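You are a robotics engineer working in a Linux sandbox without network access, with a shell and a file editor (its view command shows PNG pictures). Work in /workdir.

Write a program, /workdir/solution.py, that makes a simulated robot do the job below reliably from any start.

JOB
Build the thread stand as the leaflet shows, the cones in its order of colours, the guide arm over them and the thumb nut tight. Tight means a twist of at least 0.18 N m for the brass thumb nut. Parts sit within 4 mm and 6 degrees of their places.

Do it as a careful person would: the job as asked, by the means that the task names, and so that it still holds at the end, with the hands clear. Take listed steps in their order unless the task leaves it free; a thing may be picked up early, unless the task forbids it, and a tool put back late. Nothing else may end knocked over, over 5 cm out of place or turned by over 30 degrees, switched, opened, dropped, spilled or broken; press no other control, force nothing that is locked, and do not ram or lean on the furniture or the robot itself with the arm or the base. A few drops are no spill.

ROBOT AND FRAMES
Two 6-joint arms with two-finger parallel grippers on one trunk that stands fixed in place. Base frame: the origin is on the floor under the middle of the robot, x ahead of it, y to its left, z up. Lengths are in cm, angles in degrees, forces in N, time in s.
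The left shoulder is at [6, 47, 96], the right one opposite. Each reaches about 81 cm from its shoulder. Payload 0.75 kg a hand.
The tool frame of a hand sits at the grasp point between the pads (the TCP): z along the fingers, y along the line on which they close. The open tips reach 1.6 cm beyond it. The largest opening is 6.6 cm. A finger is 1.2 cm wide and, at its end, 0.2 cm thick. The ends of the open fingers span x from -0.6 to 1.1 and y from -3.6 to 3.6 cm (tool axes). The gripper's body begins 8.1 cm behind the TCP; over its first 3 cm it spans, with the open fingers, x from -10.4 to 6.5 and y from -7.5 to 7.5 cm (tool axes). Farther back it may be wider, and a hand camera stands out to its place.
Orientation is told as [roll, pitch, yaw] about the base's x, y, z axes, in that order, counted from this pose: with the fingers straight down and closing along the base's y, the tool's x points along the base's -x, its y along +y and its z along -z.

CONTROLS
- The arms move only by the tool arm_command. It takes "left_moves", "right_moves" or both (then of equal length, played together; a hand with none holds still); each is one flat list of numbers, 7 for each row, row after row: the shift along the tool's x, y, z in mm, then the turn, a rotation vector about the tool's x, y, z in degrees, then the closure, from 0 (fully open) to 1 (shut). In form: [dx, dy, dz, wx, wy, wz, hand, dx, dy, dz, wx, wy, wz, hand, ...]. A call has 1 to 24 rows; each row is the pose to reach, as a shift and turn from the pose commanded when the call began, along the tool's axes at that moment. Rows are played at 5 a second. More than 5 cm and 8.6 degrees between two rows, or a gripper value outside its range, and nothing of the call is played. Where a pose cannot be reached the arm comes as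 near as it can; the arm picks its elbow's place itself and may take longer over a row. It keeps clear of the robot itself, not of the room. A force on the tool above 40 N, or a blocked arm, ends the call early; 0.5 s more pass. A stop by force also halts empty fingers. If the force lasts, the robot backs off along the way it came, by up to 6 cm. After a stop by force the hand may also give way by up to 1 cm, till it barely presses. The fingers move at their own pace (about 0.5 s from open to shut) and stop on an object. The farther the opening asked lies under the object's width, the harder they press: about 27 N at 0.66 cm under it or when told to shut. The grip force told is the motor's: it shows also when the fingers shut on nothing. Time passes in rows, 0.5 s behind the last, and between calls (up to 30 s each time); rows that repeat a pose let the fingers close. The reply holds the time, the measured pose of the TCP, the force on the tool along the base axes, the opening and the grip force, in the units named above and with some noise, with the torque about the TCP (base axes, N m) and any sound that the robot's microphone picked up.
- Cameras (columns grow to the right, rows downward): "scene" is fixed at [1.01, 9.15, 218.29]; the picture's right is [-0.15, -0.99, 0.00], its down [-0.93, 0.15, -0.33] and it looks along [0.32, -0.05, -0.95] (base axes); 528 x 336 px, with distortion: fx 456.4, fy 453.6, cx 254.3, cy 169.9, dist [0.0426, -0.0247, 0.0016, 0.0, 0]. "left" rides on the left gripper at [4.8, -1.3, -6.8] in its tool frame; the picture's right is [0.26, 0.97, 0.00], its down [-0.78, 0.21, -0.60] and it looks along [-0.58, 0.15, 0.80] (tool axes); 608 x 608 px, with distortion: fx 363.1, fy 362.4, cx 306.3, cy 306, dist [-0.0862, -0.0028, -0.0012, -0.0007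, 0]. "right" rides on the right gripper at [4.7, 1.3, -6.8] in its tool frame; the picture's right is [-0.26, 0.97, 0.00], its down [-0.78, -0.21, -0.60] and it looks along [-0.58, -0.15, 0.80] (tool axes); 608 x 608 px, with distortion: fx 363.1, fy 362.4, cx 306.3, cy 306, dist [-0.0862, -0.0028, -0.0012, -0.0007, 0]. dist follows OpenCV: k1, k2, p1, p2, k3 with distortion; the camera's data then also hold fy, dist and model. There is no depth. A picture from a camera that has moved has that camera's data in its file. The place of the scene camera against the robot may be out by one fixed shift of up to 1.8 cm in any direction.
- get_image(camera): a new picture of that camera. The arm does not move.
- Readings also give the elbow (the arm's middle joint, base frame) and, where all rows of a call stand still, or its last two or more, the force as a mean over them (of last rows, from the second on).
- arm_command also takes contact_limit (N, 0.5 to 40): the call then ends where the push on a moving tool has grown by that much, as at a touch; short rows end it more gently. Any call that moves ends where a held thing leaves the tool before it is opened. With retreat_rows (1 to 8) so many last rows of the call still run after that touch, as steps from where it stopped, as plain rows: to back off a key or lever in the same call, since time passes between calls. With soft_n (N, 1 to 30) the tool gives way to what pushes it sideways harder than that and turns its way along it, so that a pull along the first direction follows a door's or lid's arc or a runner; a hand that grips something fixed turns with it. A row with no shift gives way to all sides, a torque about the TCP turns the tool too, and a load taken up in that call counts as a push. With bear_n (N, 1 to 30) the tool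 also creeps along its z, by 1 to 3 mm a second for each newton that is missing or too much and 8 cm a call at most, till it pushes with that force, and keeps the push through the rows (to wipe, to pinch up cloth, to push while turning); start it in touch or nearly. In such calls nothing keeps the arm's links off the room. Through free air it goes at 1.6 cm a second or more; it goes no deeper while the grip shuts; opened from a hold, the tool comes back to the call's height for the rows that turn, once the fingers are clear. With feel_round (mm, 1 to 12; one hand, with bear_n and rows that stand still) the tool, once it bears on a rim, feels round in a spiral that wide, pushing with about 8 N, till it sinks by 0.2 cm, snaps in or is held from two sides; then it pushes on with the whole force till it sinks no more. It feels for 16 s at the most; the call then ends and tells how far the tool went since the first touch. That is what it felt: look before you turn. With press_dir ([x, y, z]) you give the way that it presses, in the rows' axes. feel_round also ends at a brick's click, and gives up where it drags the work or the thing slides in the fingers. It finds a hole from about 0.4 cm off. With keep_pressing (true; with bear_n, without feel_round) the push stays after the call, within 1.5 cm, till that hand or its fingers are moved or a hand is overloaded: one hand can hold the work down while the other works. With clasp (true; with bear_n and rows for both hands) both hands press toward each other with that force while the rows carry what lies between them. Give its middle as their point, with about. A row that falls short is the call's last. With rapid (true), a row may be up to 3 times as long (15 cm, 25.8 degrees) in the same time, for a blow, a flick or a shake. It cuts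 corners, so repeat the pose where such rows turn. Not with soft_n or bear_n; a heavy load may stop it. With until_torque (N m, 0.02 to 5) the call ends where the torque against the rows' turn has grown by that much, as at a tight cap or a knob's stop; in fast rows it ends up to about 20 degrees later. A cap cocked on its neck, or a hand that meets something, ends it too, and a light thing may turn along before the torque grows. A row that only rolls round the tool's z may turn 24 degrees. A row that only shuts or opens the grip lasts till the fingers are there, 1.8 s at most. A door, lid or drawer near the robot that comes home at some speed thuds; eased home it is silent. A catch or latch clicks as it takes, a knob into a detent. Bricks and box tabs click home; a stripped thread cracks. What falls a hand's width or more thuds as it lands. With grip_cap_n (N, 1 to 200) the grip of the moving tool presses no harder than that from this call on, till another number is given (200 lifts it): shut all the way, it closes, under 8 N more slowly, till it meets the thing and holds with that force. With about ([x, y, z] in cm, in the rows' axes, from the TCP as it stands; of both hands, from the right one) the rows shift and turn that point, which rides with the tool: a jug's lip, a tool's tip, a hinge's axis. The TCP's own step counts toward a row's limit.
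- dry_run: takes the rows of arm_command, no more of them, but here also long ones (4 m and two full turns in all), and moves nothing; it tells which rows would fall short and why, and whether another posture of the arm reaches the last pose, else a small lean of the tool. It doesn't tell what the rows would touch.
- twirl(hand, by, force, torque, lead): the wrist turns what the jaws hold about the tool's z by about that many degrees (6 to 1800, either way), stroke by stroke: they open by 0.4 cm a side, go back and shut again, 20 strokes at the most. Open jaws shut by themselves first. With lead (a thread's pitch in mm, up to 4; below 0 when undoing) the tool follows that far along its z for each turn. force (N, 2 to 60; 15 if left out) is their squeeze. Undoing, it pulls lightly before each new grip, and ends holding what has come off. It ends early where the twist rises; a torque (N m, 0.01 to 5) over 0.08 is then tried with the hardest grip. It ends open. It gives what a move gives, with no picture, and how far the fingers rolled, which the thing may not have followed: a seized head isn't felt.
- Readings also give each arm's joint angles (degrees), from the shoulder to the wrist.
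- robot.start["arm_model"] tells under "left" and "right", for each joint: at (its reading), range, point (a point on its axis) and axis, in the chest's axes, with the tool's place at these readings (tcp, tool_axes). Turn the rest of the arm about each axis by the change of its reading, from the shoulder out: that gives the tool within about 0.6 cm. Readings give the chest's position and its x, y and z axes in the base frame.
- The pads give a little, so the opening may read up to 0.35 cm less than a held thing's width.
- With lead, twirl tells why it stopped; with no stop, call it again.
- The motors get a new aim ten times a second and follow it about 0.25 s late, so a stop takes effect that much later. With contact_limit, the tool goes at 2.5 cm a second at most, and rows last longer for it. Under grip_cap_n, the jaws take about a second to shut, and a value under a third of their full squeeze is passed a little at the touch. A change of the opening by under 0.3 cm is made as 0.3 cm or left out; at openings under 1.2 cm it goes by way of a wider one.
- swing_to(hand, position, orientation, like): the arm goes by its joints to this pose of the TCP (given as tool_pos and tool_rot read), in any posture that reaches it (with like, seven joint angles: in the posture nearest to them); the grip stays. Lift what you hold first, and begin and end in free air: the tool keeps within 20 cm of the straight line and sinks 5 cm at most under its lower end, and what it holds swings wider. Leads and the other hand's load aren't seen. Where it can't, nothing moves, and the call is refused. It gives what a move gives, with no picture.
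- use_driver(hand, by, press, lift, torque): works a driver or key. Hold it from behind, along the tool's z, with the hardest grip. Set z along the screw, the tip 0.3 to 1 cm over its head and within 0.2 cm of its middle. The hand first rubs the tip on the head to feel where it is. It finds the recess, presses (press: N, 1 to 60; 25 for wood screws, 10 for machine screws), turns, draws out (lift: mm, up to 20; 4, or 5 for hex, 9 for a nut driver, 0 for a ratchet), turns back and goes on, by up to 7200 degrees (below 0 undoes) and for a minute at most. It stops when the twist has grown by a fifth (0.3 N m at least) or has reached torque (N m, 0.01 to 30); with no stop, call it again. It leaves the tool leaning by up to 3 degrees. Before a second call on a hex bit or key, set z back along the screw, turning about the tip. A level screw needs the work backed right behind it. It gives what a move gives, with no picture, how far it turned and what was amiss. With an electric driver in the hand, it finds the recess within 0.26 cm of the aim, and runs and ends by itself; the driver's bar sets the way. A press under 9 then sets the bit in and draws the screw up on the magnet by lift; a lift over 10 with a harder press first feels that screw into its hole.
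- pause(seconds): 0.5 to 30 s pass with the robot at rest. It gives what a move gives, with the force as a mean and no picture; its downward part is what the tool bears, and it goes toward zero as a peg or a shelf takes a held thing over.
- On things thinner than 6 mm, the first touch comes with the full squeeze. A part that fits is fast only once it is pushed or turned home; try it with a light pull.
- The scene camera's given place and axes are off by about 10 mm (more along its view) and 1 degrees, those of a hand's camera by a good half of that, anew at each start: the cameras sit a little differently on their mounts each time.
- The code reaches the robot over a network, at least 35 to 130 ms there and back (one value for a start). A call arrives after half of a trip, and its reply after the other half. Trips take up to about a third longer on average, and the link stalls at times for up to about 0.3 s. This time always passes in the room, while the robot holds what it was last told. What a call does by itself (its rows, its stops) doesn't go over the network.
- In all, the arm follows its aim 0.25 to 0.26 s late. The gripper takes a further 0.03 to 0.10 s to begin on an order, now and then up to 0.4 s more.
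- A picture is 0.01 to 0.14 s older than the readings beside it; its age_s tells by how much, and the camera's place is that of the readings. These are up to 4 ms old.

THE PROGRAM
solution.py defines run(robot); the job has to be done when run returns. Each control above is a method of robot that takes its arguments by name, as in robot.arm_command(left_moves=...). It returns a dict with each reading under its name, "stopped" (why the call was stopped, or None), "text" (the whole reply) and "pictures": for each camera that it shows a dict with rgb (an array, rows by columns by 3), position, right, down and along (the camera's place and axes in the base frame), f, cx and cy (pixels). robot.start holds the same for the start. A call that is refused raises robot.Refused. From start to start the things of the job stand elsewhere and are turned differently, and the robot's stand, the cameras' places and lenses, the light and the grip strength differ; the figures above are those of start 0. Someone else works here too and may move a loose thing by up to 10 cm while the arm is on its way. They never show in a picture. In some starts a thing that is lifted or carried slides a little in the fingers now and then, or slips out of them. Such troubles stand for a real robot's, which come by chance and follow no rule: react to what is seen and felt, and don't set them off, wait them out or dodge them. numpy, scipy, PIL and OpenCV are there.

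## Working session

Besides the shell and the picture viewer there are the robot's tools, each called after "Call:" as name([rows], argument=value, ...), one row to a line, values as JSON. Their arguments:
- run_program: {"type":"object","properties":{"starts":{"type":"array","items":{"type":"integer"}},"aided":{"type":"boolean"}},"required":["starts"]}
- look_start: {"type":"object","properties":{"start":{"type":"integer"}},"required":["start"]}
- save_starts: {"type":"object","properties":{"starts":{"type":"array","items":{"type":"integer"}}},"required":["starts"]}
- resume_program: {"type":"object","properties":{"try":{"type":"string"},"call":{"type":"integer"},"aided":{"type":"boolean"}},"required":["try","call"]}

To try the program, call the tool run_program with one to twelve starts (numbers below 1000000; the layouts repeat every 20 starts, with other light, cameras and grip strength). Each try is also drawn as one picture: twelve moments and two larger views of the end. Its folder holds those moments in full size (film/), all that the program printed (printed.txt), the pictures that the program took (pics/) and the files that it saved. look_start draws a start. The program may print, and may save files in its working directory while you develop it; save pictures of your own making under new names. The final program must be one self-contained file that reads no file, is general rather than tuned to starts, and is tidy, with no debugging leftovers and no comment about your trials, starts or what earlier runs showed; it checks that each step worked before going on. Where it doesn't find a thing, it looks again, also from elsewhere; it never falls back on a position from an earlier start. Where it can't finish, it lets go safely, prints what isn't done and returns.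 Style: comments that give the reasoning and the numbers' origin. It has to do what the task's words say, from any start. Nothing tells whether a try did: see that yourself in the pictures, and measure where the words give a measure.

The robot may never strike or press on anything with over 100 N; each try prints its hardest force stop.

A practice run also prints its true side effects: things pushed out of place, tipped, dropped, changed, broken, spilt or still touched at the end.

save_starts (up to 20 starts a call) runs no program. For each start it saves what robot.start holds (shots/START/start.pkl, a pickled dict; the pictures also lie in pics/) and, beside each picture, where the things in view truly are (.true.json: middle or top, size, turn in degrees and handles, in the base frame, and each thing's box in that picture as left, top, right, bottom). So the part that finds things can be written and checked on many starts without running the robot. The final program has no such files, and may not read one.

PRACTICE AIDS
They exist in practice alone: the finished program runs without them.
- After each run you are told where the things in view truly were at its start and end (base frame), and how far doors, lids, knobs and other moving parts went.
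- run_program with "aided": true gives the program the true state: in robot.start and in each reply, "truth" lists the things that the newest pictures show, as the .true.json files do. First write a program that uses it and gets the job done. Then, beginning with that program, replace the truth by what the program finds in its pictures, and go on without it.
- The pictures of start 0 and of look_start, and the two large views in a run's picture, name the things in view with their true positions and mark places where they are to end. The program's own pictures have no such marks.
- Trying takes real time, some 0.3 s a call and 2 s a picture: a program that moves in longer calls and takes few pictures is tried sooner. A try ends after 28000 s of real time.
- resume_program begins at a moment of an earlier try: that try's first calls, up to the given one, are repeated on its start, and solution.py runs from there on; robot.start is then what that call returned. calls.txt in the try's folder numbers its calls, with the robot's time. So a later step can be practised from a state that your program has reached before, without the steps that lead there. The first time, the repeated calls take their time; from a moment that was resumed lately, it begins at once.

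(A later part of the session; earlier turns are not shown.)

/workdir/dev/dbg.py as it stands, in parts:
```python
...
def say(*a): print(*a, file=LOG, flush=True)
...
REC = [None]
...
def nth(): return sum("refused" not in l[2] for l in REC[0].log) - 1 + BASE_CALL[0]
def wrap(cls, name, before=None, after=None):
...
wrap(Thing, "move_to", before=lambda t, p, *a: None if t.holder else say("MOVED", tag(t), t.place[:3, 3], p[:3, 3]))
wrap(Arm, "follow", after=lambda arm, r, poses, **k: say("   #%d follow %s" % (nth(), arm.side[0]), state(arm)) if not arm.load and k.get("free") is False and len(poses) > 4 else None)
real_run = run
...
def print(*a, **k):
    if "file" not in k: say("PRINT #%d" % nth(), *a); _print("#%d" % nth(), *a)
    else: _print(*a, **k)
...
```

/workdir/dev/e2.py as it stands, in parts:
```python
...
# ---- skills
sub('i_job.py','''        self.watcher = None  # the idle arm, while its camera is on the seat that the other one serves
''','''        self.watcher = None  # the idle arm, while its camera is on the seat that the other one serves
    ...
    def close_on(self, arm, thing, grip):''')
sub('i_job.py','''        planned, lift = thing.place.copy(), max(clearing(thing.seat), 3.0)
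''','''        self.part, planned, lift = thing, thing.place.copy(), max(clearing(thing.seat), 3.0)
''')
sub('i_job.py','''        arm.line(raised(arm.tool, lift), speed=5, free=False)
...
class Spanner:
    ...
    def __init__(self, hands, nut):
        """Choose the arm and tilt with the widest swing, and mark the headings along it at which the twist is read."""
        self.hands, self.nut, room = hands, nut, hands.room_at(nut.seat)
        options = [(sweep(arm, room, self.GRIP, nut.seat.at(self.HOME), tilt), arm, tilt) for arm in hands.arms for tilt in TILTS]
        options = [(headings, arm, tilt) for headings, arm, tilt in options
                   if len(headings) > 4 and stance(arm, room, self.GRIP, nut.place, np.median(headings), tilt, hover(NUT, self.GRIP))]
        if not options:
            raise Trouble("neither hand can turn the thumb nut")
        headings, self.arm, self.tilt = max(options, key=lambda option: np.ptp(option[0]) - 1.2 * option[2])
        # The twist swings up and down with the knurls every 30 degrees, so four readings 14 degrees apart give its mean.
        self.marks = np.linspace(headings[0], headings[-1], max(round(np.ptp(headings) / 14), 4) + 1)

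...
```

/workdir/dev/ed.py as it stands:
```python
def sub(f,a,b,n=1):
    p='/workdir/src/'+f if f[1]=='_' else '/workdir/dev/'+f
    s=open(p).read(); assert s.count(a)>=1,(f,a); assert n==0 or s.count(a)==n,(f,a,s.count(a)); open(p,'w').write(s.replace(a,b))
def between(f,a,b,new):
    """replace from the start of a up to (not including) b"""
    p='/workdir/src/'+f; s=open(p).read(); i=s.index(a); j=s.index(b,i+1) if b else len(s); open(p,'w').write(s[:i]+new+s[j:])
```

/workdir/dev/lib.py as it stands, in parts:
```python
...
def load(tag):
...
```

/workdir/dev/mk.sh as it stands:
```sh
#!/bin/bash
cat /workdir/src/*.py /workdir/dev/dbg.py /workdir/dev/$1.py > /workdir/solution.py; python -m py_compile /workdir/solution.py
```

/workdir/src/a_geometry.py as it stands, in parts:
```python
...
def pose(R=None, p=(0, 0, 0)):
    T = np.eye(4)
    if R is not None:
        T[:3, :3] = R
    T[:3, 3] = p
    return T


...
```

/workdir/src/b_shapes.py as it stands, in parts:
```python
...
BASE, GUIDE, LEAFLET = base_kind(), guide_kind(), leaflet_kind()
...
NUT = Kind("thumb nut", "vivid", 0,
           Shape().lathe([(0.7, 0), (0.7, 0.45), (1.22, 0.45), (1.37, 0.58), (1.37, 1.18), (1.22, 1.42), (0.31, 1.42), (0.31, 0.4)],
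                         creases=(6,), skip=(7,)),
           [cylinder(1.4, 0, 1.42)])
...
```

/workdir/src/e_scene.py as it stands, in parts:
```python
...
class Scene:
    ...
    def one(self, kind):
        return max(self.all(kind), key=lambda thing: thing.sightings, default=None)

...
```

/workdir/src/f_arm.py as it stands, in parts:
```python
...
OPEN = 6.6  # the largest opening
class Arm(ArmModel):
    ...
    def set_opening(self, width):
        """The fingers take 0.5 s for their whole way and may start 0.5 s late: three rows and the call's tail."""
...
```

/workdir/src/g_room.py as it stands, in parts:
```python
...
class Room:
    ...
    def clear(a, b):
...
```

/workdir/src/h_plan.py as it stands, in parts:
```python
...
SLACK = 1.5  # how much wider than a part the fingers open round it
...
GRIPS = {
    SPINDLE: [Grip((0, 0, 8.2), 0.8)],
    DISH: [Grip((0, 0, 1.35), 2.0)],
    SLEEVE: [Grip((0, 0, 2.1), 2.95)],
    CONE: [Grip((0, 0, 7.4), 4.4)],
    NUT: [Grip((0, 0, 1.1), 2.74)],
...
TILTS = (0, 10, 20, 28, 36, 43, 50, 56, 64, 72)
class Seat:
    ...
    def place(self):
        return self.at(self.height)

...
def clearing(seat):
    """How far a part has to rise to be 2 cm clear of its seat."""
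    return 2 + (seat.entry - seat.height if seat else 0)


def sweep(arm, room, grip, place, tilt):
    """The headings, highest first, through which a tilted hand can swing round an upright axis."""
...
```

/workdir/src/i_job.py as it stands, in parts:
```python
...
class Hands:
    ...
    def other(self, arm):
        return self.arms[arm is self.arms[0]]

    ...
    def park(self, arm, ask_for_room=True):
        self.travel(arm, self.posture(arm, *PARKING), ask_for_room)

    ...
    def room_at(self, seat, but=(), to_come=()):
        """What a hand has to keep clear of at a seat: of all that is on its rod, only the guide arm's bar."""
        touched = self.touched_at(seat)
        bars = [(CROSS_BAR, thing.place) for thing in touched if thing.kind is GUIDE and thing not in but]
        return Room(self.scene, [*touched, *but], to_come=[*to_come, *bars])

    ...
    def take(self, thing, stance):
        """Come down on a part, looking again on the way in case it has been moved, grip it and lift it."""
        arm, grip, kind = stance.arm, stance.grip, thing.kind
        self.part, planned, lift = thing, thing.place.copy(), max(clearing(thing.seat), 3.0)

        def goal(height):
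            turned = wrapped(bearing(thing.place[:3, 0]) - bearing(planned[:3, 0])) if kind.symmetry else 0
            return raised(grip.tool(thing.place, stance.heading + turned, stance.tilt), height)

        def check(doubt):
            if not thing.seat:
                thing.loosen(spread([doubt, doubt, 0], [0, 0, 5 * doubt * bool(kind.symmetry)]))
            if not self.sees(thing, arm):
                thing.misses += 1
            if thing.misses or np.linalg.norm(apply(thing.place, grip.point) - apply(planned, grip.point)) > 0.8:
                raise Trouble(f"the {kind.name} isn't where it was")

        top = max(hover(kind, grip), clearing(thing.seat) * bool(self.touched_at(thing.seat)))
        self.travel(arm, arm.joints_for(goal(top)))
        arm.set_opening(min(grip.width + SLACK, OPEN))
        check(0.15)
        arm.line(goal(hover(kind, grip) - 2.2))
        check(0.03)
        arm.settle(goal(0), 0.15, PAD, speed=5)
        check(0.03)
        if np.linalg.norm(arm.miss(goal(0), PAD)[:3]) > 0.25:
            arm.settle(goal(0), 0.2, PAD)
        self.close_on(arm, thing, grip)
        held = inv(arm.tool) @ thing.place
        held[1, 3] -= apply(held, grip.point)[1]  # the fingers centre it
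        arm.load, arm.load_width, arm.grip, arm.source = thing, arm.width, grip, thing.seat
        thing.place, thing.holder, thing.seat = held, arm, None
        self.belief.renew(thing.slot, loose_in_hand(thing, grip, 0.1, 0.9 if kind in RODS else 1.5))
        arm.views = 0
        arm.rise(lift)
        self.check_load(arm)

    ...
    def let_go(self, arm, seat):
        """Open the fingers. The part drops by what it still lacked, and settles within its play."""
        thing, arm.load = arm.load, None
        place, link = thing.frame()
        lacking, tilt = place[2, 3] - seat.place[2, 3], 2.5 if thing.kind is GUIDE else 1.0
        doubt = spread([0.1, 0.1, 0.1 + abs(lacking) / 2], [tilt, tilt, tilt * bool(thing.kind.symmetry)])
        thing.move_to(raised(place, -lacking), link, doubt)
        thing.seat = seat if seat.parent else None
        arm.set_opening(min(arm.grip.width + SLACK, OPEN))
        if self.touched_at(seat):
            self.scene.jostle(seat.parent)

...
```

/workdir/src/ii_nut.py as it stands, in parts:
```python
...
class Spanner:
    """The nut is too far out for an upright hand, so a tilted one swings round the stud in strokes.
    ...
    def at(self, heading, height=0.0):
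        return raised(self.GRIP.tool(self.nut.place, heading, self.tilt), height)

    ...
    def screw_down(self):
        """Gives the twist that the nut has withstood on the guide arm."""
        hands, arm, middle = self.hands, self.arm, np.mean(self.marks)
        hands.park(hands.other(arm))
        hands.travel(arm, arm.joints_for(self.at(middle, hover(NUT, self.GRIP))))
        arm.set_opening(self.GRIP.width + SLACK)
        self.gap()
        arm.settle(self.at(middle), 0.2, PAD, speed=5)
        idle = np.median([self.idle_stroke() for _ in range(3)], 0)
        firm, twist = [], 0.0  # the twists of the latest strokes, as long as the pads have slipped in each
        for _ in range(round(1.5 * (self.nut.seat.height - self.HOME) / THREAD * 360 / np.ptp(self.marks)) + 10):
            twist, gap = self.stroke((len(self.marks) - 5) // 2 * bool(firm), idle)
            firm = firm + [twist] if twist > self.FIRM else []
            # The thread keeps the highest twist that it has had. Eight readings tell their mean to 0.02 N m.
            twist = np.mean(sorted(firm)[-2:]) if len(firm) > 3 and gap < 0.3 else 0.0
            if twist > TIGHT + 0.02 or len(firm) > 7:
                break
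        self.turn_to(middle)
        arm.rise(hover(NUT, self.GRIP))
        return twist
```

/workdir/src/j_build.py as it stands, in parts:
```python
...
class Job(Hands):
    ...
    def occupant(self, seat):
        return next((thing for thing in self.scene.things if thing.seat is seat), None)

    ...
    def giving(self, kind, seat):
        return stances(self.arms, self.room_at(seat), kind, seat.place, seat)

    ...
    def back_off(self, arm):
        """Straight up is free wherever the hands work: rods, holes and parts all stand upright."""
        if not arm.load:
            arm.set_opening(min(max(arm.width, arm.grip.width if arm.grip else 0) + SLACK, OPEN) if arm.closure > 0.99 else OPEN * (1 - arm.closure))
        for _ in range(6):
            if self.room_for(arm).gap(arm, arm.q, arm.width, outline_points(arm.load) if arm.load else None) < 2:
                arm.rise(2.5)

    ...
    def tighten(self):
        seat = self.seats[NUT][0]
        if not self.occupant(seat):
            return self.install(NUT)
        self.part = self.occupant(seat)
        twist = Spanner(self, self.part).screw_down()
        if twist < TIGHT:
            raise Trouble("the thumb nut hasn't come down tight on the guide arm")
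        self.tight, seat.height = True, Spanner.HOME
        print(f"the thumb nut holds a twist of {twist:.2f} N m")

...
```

```bash
cd /workdir/dev; mv ../src/j_build.py ../src/k_build.py; mv ../src/ii_nut.py ../src/j_nut.py; cat > e3.py <<'EOF'
from ed import *
sub('i_job.py','''        self.part, planned, lift = thing, thing.place.copy(), max(clearing(thing.seat), 3.0)
''','''        planned, lift = thing.place.copy(), max(clearing(thing.seat), 3.0)
        self.part, arm.grip = thing, grip
''')
sub('i_job.py','''        arm.load, arm.load_width, arm.grip, arm.source = thing, arm.width, grip, thing.seat
''','''        arm.load, arm.load_width, arm.source = thing, arm.width, thing.seat
''')
sub('k_build.py','''            arm.set_opening(min(max(arm.width, arm.grip.width if arm.grip else 0) + SLACK, OPEN) if arm.closure > 0.99 else OPEN * (1 - arm.closure))
''','''            arm.set_opening(max(arm.width, arm.grip.width) + SLACK if arm.closure > 0.99 else OPEN * (1 - arm.closure))
''')
sub('j_nut.py','''        hands.park(hands.other(arm))
''','''        hands.part, arm.grip = self.nut, self.GRIP
        hands.park(hands.other(arm))
''')
sub('k_build.py','''        self.part = self.occupant(seat)
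        twist = Spanner(self, self.part).screw_down()
''','''        twist = Spanner(self, self.occupant(seat)).screw_down()
''')
sub('i_job.py','min(grip.width + SLACK, OPEN)','grip.width + SLACK')
sub('i_job.py','min(arm.grip.width + SLACK, OPEN)','arm.grip.width + SLACK')
s=open('dbg.py').read()
i=s.index('wrap(Arm, "follow"'); j=s.index('\n',i)
s=s[:i]+'''TW = []
wrap(Spanner, "turn_to", after=lambda sp, r, *a: TW.append(r))
def _true_nut():
    for n, k, r in REC[0].log[::-1]:
        t = [t for t in r.get("truth") or [] if "nut" in t["name"]]
        if t: return t[0]["yaw"], t[0]["centre"]
wrap(Spanner, "stroke", before=lambda sp, *a: TW.clear(), after=lambda sp, r, first, idle: say("STROKE #%d" % nth(), first, "twist %.2f gap %.2f" % r, np.array([t - i for t, i in zip(TW[1:], idle[first:])]), _true_nut()))
wrap(Spanner, "screw_down", before=lambda sp: say("SPANNER", sp.arm.side, sp.tilt, sp.marks))
wrap(Hands, "stir", before=lambda job, seat, s, h: say("  STIR #%d %.2f" % (nth(), h)))'''+s[j:]
open('dbg.py','w').write(s)
EOF
python e3.py; cat > ns.py <<'EOF'
from lib import *
class _U(pickle.Unpickler):
    def persistent_load(self,p): return None if p[0]=='robot' else GRIPS[globals()[p[1]]][p[2]] if p[0]=='grip' else globals()[p[1]]
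job,=_U(open('/workdir/runs/017_start48/ck_tighten.pkl','rb')).load()
sc=job.scene; base=sc.one(BASE); nut=sc.one(NUT)
P0=[t.place.copy() for t in sc.things]; b0=base.place[:3,3].copy()
for x0,y0 in ((50,0),(50,-5),(50,5),(55,0),(55,-5),(55,5),(55,-10),(60,0)):
    for t,p in zip(sc.things,P0): t.place=pose(None,[x0-5.5-b0[0],y0-b0[1],0])@p
    room=job.room_at(nut.seat)
    print(x0,y0,[(a.side[0],t,round(np.ptp(h))) for a in job.arms for t in TILTS for h in [sweep(a,room,Spanner.GRIP,nut.seat.at(Spanner.HOME),t)] if len(h)])
    s=Spanner(job,nut); print('   ',s.arm.side,s.tilt,np.round(s.marks))
    gv=job.giving(NUT,nut.seat); print('    give',[(k[0].side[0],k[2],round(v.cost,1)) for k,v in gv.items()])
EOF
export OMP_NUM_THREADS=1 OPENBLAS_NUM_THREADS=1; python ns.py
```

```text
50 0 [('l', 28, 60), ('l', 36, 91), ('l', 43, 105), ('l', 50, 119), ('r', 28, 56), ('r', 36, 91), ('r', 43, 105), ('r', 50, 119)]
    left 50 [  13.   -2.  -17.  -32.  -47.  -62.  -76.  -91. -106.]
    give [('l', 28, np.float64(1.2)), ('l', 36, np.float64(0.7)), ('l', 43, np.float64(0.9)), ('l', 50, np.float64(1.2)), ('l', 56, np.float64(1.9)), ('l', 64, np.float64(2.7)), ('l', 72, np.float64(3.3)), ('r', 28, np.float64(1.2)), ('r', 36, np.float64(0.7)), ('r', 43, np.float64(0.9)), ('r', 50, np.float64(1.2)), ('r', 56, np.float64(1.9)), ('r', 64, np.float64(2.6)), ('r', 72, np.float64(3.3))]
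50 -5 [('l', 36, 35), ('l', 43, 70), ('l', 50, 84), ('r', 20, 84), ('r', 28, 112), ('r', 36, 126), ('r', 43, 133), ('r', 50, 133)]
    right 36 [106.  92.  78.  64.  50.  36.  22.   8.  -6. -20.]
    give [('l', 43, np.float64(0.9)), ('l', 50, np.float64(1.2)), ('l', 56, np.float64(1.6)), ('l', 64, np.float64(2.6)), ('l', 72, np.float64(3.3)), ('r', 20, np.float64(0.7)), ('r', 28, np.float64(0.4)), ('r', 36, np.float64(0.7)), ('r', 43, np.float64(0.9)), ('r', 50, np.float64(1.3)), ('r', 56, np.float64(2.1)), ('r', 64, np.float64(2.7)), ('r', 72, np.float64(3.3))]
50 5 [('l', 20, 84), ('l', 28, 112), ('l', 36, 126), ('l', 43, 133), ('l', 50, 133), ('r', 36, 35), ('r', 43, 70), ('r', 50, 84)]
    left 36 [  20.    6.   -8.  -22.  -36.  -50.  -64.  -78.  -92. -106.]
    give [('l', 20, np.float64(0.7)), ('l', 28, np.float64(0.4)), ('l', 36, np.float64(0.7)), ('l', 43, np.float64(0.9)), ('l', 50, np.float64(1.2)), ('l', 56, np.float64(2.1)), ('l', 64, np.float64(2.7)), ('l', 72, np.float64(3.3)), ('r', 43, np.float64(0.9)), ('r', 50, np.float64(1.2)), ('r', 56, np.float64(1.7)), ('r', 64, np.float64(2.6)), ('r', 72, np.float64(3.3))]
55 0 [('l', 36, 42), ('l', 43, 70), ('l', 50, 91), ('r', 36, 42), ('r', 43, 70), ('r', 50, 91)]
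    left 50 [  2. -13. -28. -44. -59. -74. -89.]
    give [('l', 36, np.float64(2.0)), ('l', 43, np.float64(0.9)), ('l', 50, np.float64(1.2)), ('l', 56, np.float64(1.7)), ('l', 64, np.float64(2.6)), ('l', 72, np.float64(3.3)), ('r', 36, np.float64(2.1)), ('r', 43, np.float64(0.9)), ('r', 50, np.float64(1.2)), ('r', 56, np.float64(1.8)), ('r', 64, np.float64(2.6)), ('r', 72, np.float64(3.3))]
55 -5 [('l', 43, 7), ('l', 50, 56), ('r', 28, 56), ('r', 36, 91), ('r', 43, 105), ('r', 50, 112)]
    right 43 [ 93.  80.  67.  54.  40.  27.  14.   1. -12.]
    give [('l', 50, np.float64(1.4)), ('l', 56, np.float64(1.6)), ('l', 64, np.float64(3.1)), ('l', 72, np.float64(3.9)), ('r', 28, np.float64(1.4)), ('r', 36, np.float64(0.7)), ('r', 43, np.float64(0.9)), ('r', 50, np.float64(1.2)), ('r', 56, np.float64(1.9)), ('r', 64, np.float64(2.6)), ('r', 72, np.float64(3.3))]
55 5 [('l', 28, 56), ('l', 36, 91), ('l', 43, 105), ('l', 50, 112), ('r', 43, 7), ('r', 50, 56)]
    left 43 [ 12.  -1. -14. -27. -40. -54. -67. -80. -93.]
    give [('l', 28, np.float64(1.4)), ('l', 36, np.float64(0.7)), ('l', 43, np.float64(0.9)), ('l', 50, np.float64(1.2)), ('l', 56, np.float64(1.9)), ('l', 64, np.float64(2.6)), ('l', 72, np.float64(3.3)), ('r', 50, np.float64(1.4)), ('r', 56, np.float64(1.6)), ('r', 64, np.float64(3.1)), ('r', 72, np.float64(3.8))]
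55 -10 [('r', 20, 70), ('r', 28, 105), ('r', 36, 119), ('r', 43, 133), ('r', 50, 133)]
    right 43 [103.  90.  77.  63.  50.  37.  24.  10.  -3. -16. -30.]
    give [('r', 20, np.float64(1.4)), ('r', 28, np.float64(0.4)), ('r', 36, np.float64(0.7)), ('r', 43, np.float64(0.9)), ('r', 50, np.float64(1.3)), ('r', 56, np.float64(2.1)), ('r', 64, np.float64(2.7)), ('r', 72, np.float64(3.3))]
60 0 [('l', 50, 49), ('r', 50, 49)]
    left 50 [-16. -29. -41. -53. -65.]
    give [('l', 50, np.float64(1.4)), ('l', 56, np.float64(1.6)), ('l', 64, np.float64(2.6)), ('l', 72, np.float64(3.4)), ('r', 50, np.float64(1.4)), ('r', 56, np.float64(1.6)), ('r', 64, np.float64(2.6)), ('r', 72, np.float64(3.3))]
```

```bash
cd /workdir/dev; python - <<'EOF'
from ed import *
sub('j_nut.py','np.ptp(option[0]) - 1.2 * option[2]','np.ptp(option[0]) - 2.2 * option[2]')
sub('j_nut.py','Choose the arm and tilt with the widest swing, and mark','Choose the arm and tilt for a wide swing with little tilt, and mark')
EOF
./mk.sh m0
```

```text
(no output)
```

Call:
run_program(starts=[44,53], aided=true)

```text
start 44: the program ran to its end; ended at 1267 s after 937 calls; force stops 0; side effects: none; picture: runs/027_start44/film.png
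truly, at the start (base frame, cm): spindle middle [50.0, -20.0, 79.3], turned -90.0 degrees; cone dish middle [32.0, 10.9, 74.8], turned -96.0 degrees; tapered sleeve middle [33.2, -11.3, 75.6], turned -33.0 degrees; overlock cone middle [44.3, 31.0, 79.0], turned -143.0 degrees; spindle middle [50.0, -24.5, 79.3], turned -90.0 degrees; cone dish middle [40.3, 16.5, 74.8], turned 1.0 degrees; tapered sleeve middle [30.0, -0.2, 75.6], turned 149.0 degrees; overlock cone middle [52.6, 31.7, 79.0], turned -88.0 degrees; spindle middle [50.0, -29.0, 79.3], turned -90.0 degrees; cone dish middle [48.5, 18.7, 74.8], turned -11.0 degrees; tapered sleeve middle [27.1, -17.0, 75.6], turned -10.0 degrees; overlock cone middle [30.3, 20.4, 79.0], turned -62.0 degrees; square mast middle [50.0, -34.5, 85.6], turned -90.0 degrees; thread guide arm middle [38.1, -28.3, 74.9], turned -97.0 degrees; brass thumb nut middle [31.4, -5.4, 74.7], turned -179.0 degrees; thread stand leaflet middle [64.7, 4.0, 87.3], turned -90.0 degrees
truly, at the end (base frame, cm): cone dish middle [44.5, -9.6, 78.0], turned -116.0 degrees; overlock cone middle [44.5, 9.5, 82.5], turned -164.0 degrees; cone dish middle [44.6, -0.1, 78.0], turned 17.0 degrees; overlock cone middle [44.6, 0.0, 82.5], turned -121.0 degrees; cone dish middle [44.5, 9.5, 78.0], turned -21.0 degrees; overlock cone middle [44.5, -9.6, 82.5], turned -95.0 degrees; square mast middle [50.4, 0.0, 86.0], turned 0.0 degrees; thread guide arm middle [47.5, 0.0, 94.9], turned -91.0 degrees; brass thumb nut middle [50.2, 0.0, 96.5], turned 171.0 degrees
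truly, parts that move: light switch rocker turns from -7 (shut) to 7 (open) degrees: 7 at the start, 7 to 7 on the way, 7 at the end
#906 the thumb nut holds a twist of 0.29 N m
#913 the thread stand is built

start 53: the program ran to its end; ended at 1386 s after 1059 calls; force stops 0; side effects: none; picture: runs/027_start53/film.png
truly, at the start (base frame, cm): spindle middle [50.0, -20.0, 79.3], turned -90.0 degrees; cone dish middle [32.3, 18.9, 74.8], turned -110.0 degrees; tapered sleeve middle [33.2, -10.7, 75.6], turned -5.0 degrees; overlock cone middle [45.8, 29.9, 79.0], turned -46.0 degrees; spindle middle [50.0, -24.5, 79.3], turned -90.0 degrees; cone dish middle [42.4, 19.2, 74.8], turned -98.0 degrees; tapered sleeve middle [51.2, -15.7, 75.6], turned -65.0 degrees; overlock cone middle [55.1, 30.9, 79.0], turned -98.0 degrees; spindle middle [50.0, -29.0, 79.3], turned -90.0 degrees; cone dish middle [50.7, 18.9, 74.8], turned -87.0 degrees; tapered sleeve middle [56.6, -23.9, 75.6], turned -29.0 degrees; overlock cone middle [32.6, 29.3, 79.0], turned 144.0 degrees; square mast middle [50.0, -34.5, 85.6], turned -90.0 degrees; thread guide arm middle [34.6, -27.4, 74.9], turned 72.0 degrees; brass thumb nut middle [31.4, -1.7, 74.7], turned 148.0 degrees; thread stand leaflet middle [64.7, 4.0, 87.3], turned -90.0 degrees
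truly, at the end (base frame, cm): cone dish middle [44.5, 9.5, 78.0], turned -108.0 degrees; overlock cone middle [44.4, 9.5, 82.5], turned -67.0 degrees; cone dish middle [44.5, 0.0, 78.0], turned -114.0 degrees; overlock cone middle [44.5, 0.1, 82.5], turned -131.0 degrees; cone dish middle [44.6, -9.5, 78.0], turned -172.0 degrees; overlock cone middle [44.6, -9.4, 82.5], turned 147.0 degrees; square mast middle [50.4, 0.0, 86.0], turned -1.0 degrees; thread guide arm middle [47.6, 0.1, 94.9], turned -92.0 degrees; brass thumb nut middle [50.3, 0.0, 96.5], turned 107.0 degrees
#210 no clear way for the right arm
#499 the guide arm can't be made out in the right hand; trying again
#503 the guide arm can't be made out in the right hand
#543 there is no place to put the guide arm down
#579 there is no place to put the guide arm down
#1036 the thumb nut holds a twist of 0.36 N m
#1043 the thread stand is built
```

```bash
cd /workdir/runs/027_start53; grep -n -E "^(TAKE|PUT|TROUBLE|PRINT|JUMP|ANEW|LOSE|MOVED|RELAY|STOPPED|REFUSED|SPANNER|END|  STIR)" dbg.txt | cut -c1-150 | sed -n 1,140p
```

```text
39:TAKE #33 spin16 [ 51.06 -28.59   0.6 ] right tilt 36 heading -3 grip [0.  0.  8.2] cost 1.2 cpu 27
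50:PUT #43 [45.27  9.86  1.  ] heading 55 cost 0.6 watcher True
72:REFUSED swing_to it found no way there; nothing moved
74:REFUSED swing_to it found no way there; nothing moved
76:REFUSED swing_to it found no way there; nothing moved
77:REFUSED swing_to it found no way there; nothing moved
78:TROUBLE in swing 67 Refusal swing_to was refused: it found no way there; nothing moved
79:TROUBLE in travel 67 Trouble no clear way for the right arm
82:TAKE #68 spin14 [ 51.   -19.56   0.6 ] right tilt 10 heading 31 grip [0.  0.  8.2] cost 0.1 cpu 40
94:PUT #78 [45.28  0.41  1.  ] heading 50 cost 0.4 watcher True
109:  STIR #92 2.30
120:REFUSED swing_to it found no way there; nothing moved
122:REFUSED swing_to it found no way there; nothing moved
123:REFUSED swing_to it found no way there; nothing moved
124:REFUSED swing_to it found no way there; nothing moved
125:TROUBLE in swing 103 Refusal swing_to was refused: it found no way there; nothing moved
129:TAKE #105 spin15 [ 50.99 -24.11   0.61] right tilt 0 heading 27 grip [0.  0.  8.2] cost 0.0 cpu 52
140:PUT #114 [45.38 -9.13  0.98] heading 44 cost 0.0 watcher True
169:TAKE #144 dish6 [51.35 19.32  0.  ] left tilt 28 heading 31 grip [0.   0.   1.35] cost 0.9 cpu 69
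182:PUT #156 [45.39 -9.19  3.19] heading -55 cost 2.3 watcher True
208:TAKE #181 dish4 [43.11 19.47 -0.01] left tilt 10 heading -37 grip [0.   0.   1.35] cost 0.1 cpu 84
220:PUT #191 [45.31  0.31  3.19] heading -50 cost 1.0 watcher True
223:JUMP #195 dish4
233:JUMP #205 dish4
243:TAKE #210 dish5 [33.02 19.08  0.01] left tilt 0 heading -46 grip [0.   0.   1.35] cost 0.0 cpu 96
244:TROUBLE in travel 210 Trouble no clear way for the right arm
245:PRINT #210 no clear way for the right arm
263:TAKE #224 dish5 [33.02 19.08  0.01] left tilt 0 heading -46 grip [0.   0.   1.35] cost 0.0 cpu 99
274:PUT #233 [45.29  9.74  3.2 ] heading -43 cost 0.7 watcher True
298:TAKE #255 slee7 [ 34.05 -10.47  -0.01] left tilt 20 heading -64 grip [0.  0.  2.1] cost 0.2 cpu 111
312:PUT #268 [45.27  9.76  4.78] heading -43 cost 0.2 watcher True
338:TAKE #294 slee12 [ 57.46 -23.52  -0.01] right tilt 20 heading 12 grip [0.  0.  2.1] cost 0.3 cpu 125
350:PUT #305 [45.26  0.34  4.79] heading 50 cost 0.2 watcher True
372:TAKE #325 slee11 [ 52.1  -15.41  -0.02] right tilt 0 heading 84 grip [0.  0.  2.1] cost 1.1 cpu 136
383:PUT #334 [45.4  -9.22  4.8 ] heading 44 cost 0.0 watcher True
407:TAKE #357 cone2 [33.33 29.53  0.  ] left tilt 36 heading -58 grip [0.  0.  7.4] cost 1.2 cpu 151
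418:PUT #367 [45.41 -9.17  3.45] heading -55 cost 0.7 watcher True
439:TAKE #386 cone10 [55.8  31.21 -0.01] left tilt 20 heading -18 grip [0.  0.  7.4] cost 0.2 cpu 161
450:PUT #395 [45.29  0.38  3.45] heading -50 cost 0.2 watcher True
469:REFUSED swing_to it found no way there; nothing moved
471:REFUSED swing_to it found no way there; nothing moved
473:REFUSED swing_to it found no way there; nothing moved
474:REFUSED swing_to it found no way there; nothing moved
475:TROUBLE in swing 415 Refusal swing_to was refused: it found no way there; nothing moved
476:TROUBLE in travel 415 Trouble no clear way for the left arm
477:REFUSED swing_to it found no way there; nothing moved
478:REFUSED swing_to it found no way there; nothing moved
479:REFUSED swing_to it found no way there; nothing moved
480:REFUSED swing_to it found no way there; nothing moved
481:TROUBLE in swing 415 Refusal swing_to was refused: it found no way there; nothing moved
482:TROUBLE in travel 415 Trouble no clear way for the left arm
486:TAKE #417 cone3 [46.42 30.21 -0.  ] left tilt 0 heading -23 grip [0.  0.  7.4] cost 0.0 cpu 174
497:PUT #426 [45.27  9.83  3.44] heading -43 cost 0.0 watcher True
519:TAKE #447 mast17 [ 50.99 -34.14   0.57] right tilt 43 heading -2 grip [ 0.   0.  17.6] cost 1.4 cpu 182
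530:PUT #457 [51.3   0.38  1.03] heading 90 cost 1.8 watcher True
543:  STIR #470 0.41
555:TAKE #480 guid13 [ 32.91 -26.25   0.01] right tilt 20 heading 252 grip [-6.   -5.    1.05] cost 0.9 cpu 192
570:PUT #495 [51.4   0.37 19.98] heading 89 cost 0.5 watcher True
574:TROUBLE in check_load 499 Trouble the guide arm can't be made out in the right hand
575:PRINT #499 the guide arm can't be made out in the right hand; trying again
579:JUMP #503 guid13
580:TROUBLE in check_load 503 Trouble the guide arm can't be made out in the right hand
581:PRINT #503 the guide arm can't be made out in the right hand
587:TROUBLE in check_load 508 Trouble the guide arm can't be made out in the right hand
588:TROUBLE in check_load 509 Trouble the guide arm can't be made out in the right hand
589:TROUBLE in check_load 510 Trouble the guide arm can't be made out in the right hand
590:TROUBLE in check_load 511 Trouble the guide arm can't be made out in the right hand
591:TROUBLE in check_load 512 Trouble the guide arm can't be made out in the right hand
592:TROUBLE in check_load 513 Trouble the guide arm can't be made out in the right hand
593:TROUBLE in check_load 514 Trouble the guide arm can't be made out in the right hand
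594:TROUBLE in check_load 515 Trouble the guide arm can't be made out in the right hand
595:TROUBLE in check_load 516 Trouble the guide arm can't be made out in the right hand
596:TROUBLE in check_load 517 Trouble the guide arm can't be made out in the right hand
597:TROUBLE in check_load 518 Trouble the guide arm can't be made out in the right hand
598:TROUBLE in check_load 519 Trouble the guide arm can't be made out in the right hand
599:TROUBLE in check_load 520 Trouble the guide arm can't be made out in the right hand
600:TROUBLE in check_load 521 Trouble the guide arm can't be made out in the right hand
601:TROUBLE in check_load 522 Trouble the guide arm can't be made out in the right hand
602:TROUBLE in check_load 523 Trouble the guide arm can't be made out in the right hand
603:TROUBLE in check_load 524 Trouble the guide arm can't be made out in the right hand
604:TROUBLE in check_load 525 Trouble the guide arm can't be made out in the right hand
605:TROUBLE in check_load 526 Trouble the guide arm can't be made out in the right hand
606:TROUBLE in check_load 527 Trouble the guide arm can't be made out in the right hand
607:TROUBLE in check_load 528 Trouble the guide arm can't be made out in the right hand
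608:TROUBLE in check_load 529 Trouble the guide arm can't be made out in the right hand
609:TROUBLE in check_load 530 Trouble the guide arm can't be made out in the right hand
610:TROUBLE in check_load 531 Trouble the guide arm can't be made out in the right hand
611:TROUBLE in check_load 532 Trouble the guide arm can't be made out in the right hand
612:TROUBLE in check_load 533 Trouble the guide arm can't be made out in the right hand
613:TROUBLE in check_load 534 Trouble the guide arm can't be made out in the right hand
614:TROUBLE in check_load 535 Trouble the guide arm can't be made out in the right hand
615:JUMP #536 guid13
616:TROUBLE in check_load 536 Trouble the guide arm can't be made out in the right hand
617:TROUBLE in check_load 537 Trouble the guide arm can't be made out in the right hand
618:TROUBLE in check_load 538 Trouble the guide arm can't be made out in the right hand
619:TROUBLE in check_load 539 Trouble the guide arm can't be made out in the right hand
620:TROUBLE in check_load 540 Trouble the guide arm can't be made out in the right hand
621:TROUBLE in check_load 541 Trouble the guide arm can't be made out in the right hand
622:TROUBLE in check_load 542 Trouble the guide arm can't be made out in the right hand
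623:TROUBLE in check_load 543 Trouble the guide arm can't be made out in the right hand
624:PRINT #543 there is no place to put the guide arm down
626:TROUBLE in check_load 544 Trouble the guide arm can't be made out in the right hand
627:TROUBLE in check_load 545 Trouble the guide arm can't be made out in the right hand
628:TROUBLE in check_load 546 Trouble the guide arm can't be made out in the right hand
629:TROUBLE in check_load 547 Trouble the guide arm can't be made out in the right hand
630:TROUBLE in check_load 548 Trouble the guide arm can't be made out in the right hand
631:TROUBLE in check_load 549 Trouble the guide arm can't be made out in the right hand
632:TROUBLE in check_load 550 Trouble the guide arm can't be made out in the right hand
633:TROUBLE in check_load 551 Trouble the guide arm can't be made out in the right hand
634:TROUBLE in check_load 552 Trouble the guide arm can't be made out in the right hand
635:TROUBLE in check_load 553 Trouble the guide arm can't be made out in the right hand
636:TROUBLE in check_load 554 Trouble the guide arm can't be made out in the right hand
637:TROUBLE in check_load 555 Trouble the guide arm can't be made out in the right hand
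638:TROUBLE in check_load 556 Trouble the guide arm can't be made out in the right hand
639:TROUBLE in check_load 557 Trouble the guide arm can't be made out in the right hand
640:TROUBLE in check_load 558 Trouble the guide arm can't be made out in the right hand
641:TROUBLE in check_load 559 Trouble the guide arm can't be made out in the right hand
642:TROUBLE in check_load 560 Trouble the guide arm can't be made out in the right hand
643:TROUBLE in check_load 561 Trouble the guide arm can't be made out in the right hand
644:TROUBLE in check_load 562 Trouble the guide arm can't be made out in the right hand
645:TROUBLE in check_load 563 Trouble the guide arm can't be made out in the right hand
646:TROUBLE in check_load 564 Trouble the guide arm can't be made out in the right hand
647:TROUBLE in check_load 565 Trouble the guide arm can't be made out in the right hand
648:TROUBLE in check_load 566 Trouble the guide arm can't be made out in the right hand
649:TROUBLE in check_load 567 Trouble the guide arm can't be made out in the right hand
650:TROUBLE in check_load 568 Trouble the guide arm can't be made out in the right hand
651:TROUBLE in check_load 569 Trouble the guide arm can't be made out in the right hand
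652:TROUBLE in check_load 570 Trouble the guide arm can't be made out in the right hand
653:TROUBLE in check_load 571 Trouble the guide arm can't be made out in the right hand
654:TROUBLE in check_load 572 Trouble the guide arm can't be made out in the right hand
655:TROUBLE in check_load 573 Trouble the guide arm can't be made out in the right hand
656:TROUBLE in check_load 574 Trouble the guide arm can't be made out in the right hand
657:JUMP #575 guid13
658:TROUBLE in check_load 575 Trouble the guide arm can't be made out in the right hand
659:TROUBLE in check_load 576 Trouble the guide arm can't be made out in the right hand
660:TROUBLE in check_load 577 Trouble the guide arm can't be made out in the right hand
661:TROUBLE in check_load 578 Trouble the guide arm can't be made out in the right hand
662:TROUBLE in check_load 579 Trouble the guide arm can't be made out in the right hand
663:PRINT #579 there is no place to put the guide arm down
665:TROUBLE in check_load 580 Trouble the guide arm can't be made out in the right hand
```

```bash
cd /workdir/runs; grep -h -E "STROKE|SPANNER" 027_start53/dbg.txt | cut -c1-140 | tail -12; grep -h -E "STROKE|SPANNER" 027_start44/dbg.txt | cut -c1-140 | tail -9
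```

```text
STROKE #912 1 twist 0.03 gap 0.28 [ 0.04 -0.02 -0.02  0.09  0.06] (90.0, [50.2, 0.0, 96.7])
STROKE #923 0 twist 0.04 gap 0.25 [ 0.02 -0.01 -0.01  0.02  0.06  0.08] (-1.0, [50.2, 0.0, 96.7])
STROKE #934 0 twist 0.04 gap 0.23 [-0.05  0.    0.01  0.03  0.04  0.06] (-92.0, [50.2, 0.0, 96.6])
STROKE #946 0 twist 0.11 gap 0.20 [0.02 0.11 0.07 0.11 0.15 0.1 ] (177.0, [50.3, 0.0, 96.6])
STROKE #957 0 twist 0.02 gap 0.17 [ 0.03 -0.   -0.01  0.03  0.07  0.01] (85.0, [50.2, 0.0, 96.6])
STROKE #969 0 twist 0.05 gap 0.15 [-0.02 -0.01 -0.05  0.06  0.12  0.08] (-6.0, [50.2, 0.0, 96.6])
STROKE #980 0 twist 0.06 gap 0.12 [-0.01  0.    0.03  0.08  0.06  0.06] (-97.0, [50.2, 0.0, 96.5])
STROKE #992 0 twist 0.05 gap 0.10 [0.01 0.06 0.04 0.01 0.01 0.13] (171.0, [50.2, 0.0, 96.5])
STROKE #1003 0 twist 0.14 gap 0.07 [-0.03  0.07  0.2   0.32 -0.27] (122.0, [50.3, 0.0, 96.5])
STROKE #1013 1 twist 0.35 gap 0.06 [ 0.35  0.2   0.61  0.26 -0.37] (111.0, [50.3, 0.0, 96.5])
STROKE #1024 1 twist 0.36 gap 0.06 [ 0.41  0.18  0.54  0.29 -0.38] (109.0, [50.4, 0.0, 96.5])
STROKE #1034 1 twist 0.32 gap 0.07 [ 0.32  0.2   0.41  0.36 -0.39] (107.0, [50.3, 0.0, 96.5])
STROKE #820 0 twist 0.05 gap 0.17 [ 0.03 -0.03  0.    0.07  0.06  0.05] (-169.0, [50.3, 0.0, 96.6])
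STROKE #831 0 twist 0.04 gap 0.14 [-0.01 -0.01 -0.    0.05  0.07  0.06] (101.0, [50.3, 0.0, 96.6])
STROKE #842 0 twist 0.03 gap 0.12 [-0.    0.02 -0.03  0.03  0.05  0.06] (11.0, [50.3, 0.0, 96.5])
STROKE #853 0 twist 0.04 gap 0.10 [-0.03 -0.   -0.07  0.1   0.07  0.06] (-79.0, [50.4, 0.0, 96.5])
STROKE #864 0 twist 0.12 gap 0.06 [ 0.02  0.05 -0.02  0.07  0.11  0.3 ] (-166.0, [50.4, 0.0, 96.5])
STROKE #874 0 twist 0.27 gap 0.04 [ 0.35  0.36 -0.    0.37 -0.16] (175.0, [50.3, 0.0, 96.5])
STROKE #884 1 twist 0.25 gap 0.03 [ 0.3   0.03  0.47  0.19 -0.29] (174.0, [50.5, 0.0, 96.5])
STROKE #894 1 twist 0.28 gap 0.04 [ 0.32  0.08  0.53  0.18 -0.26] (172.0, [50.4, 0.0, 96.5])
STROKE #904 1 twist 0.30 gap 0.03 [ 0.43  0.05  0.51  0.22 -0.3 ] (171.0, [50.2, 0.0, 96.5])
```

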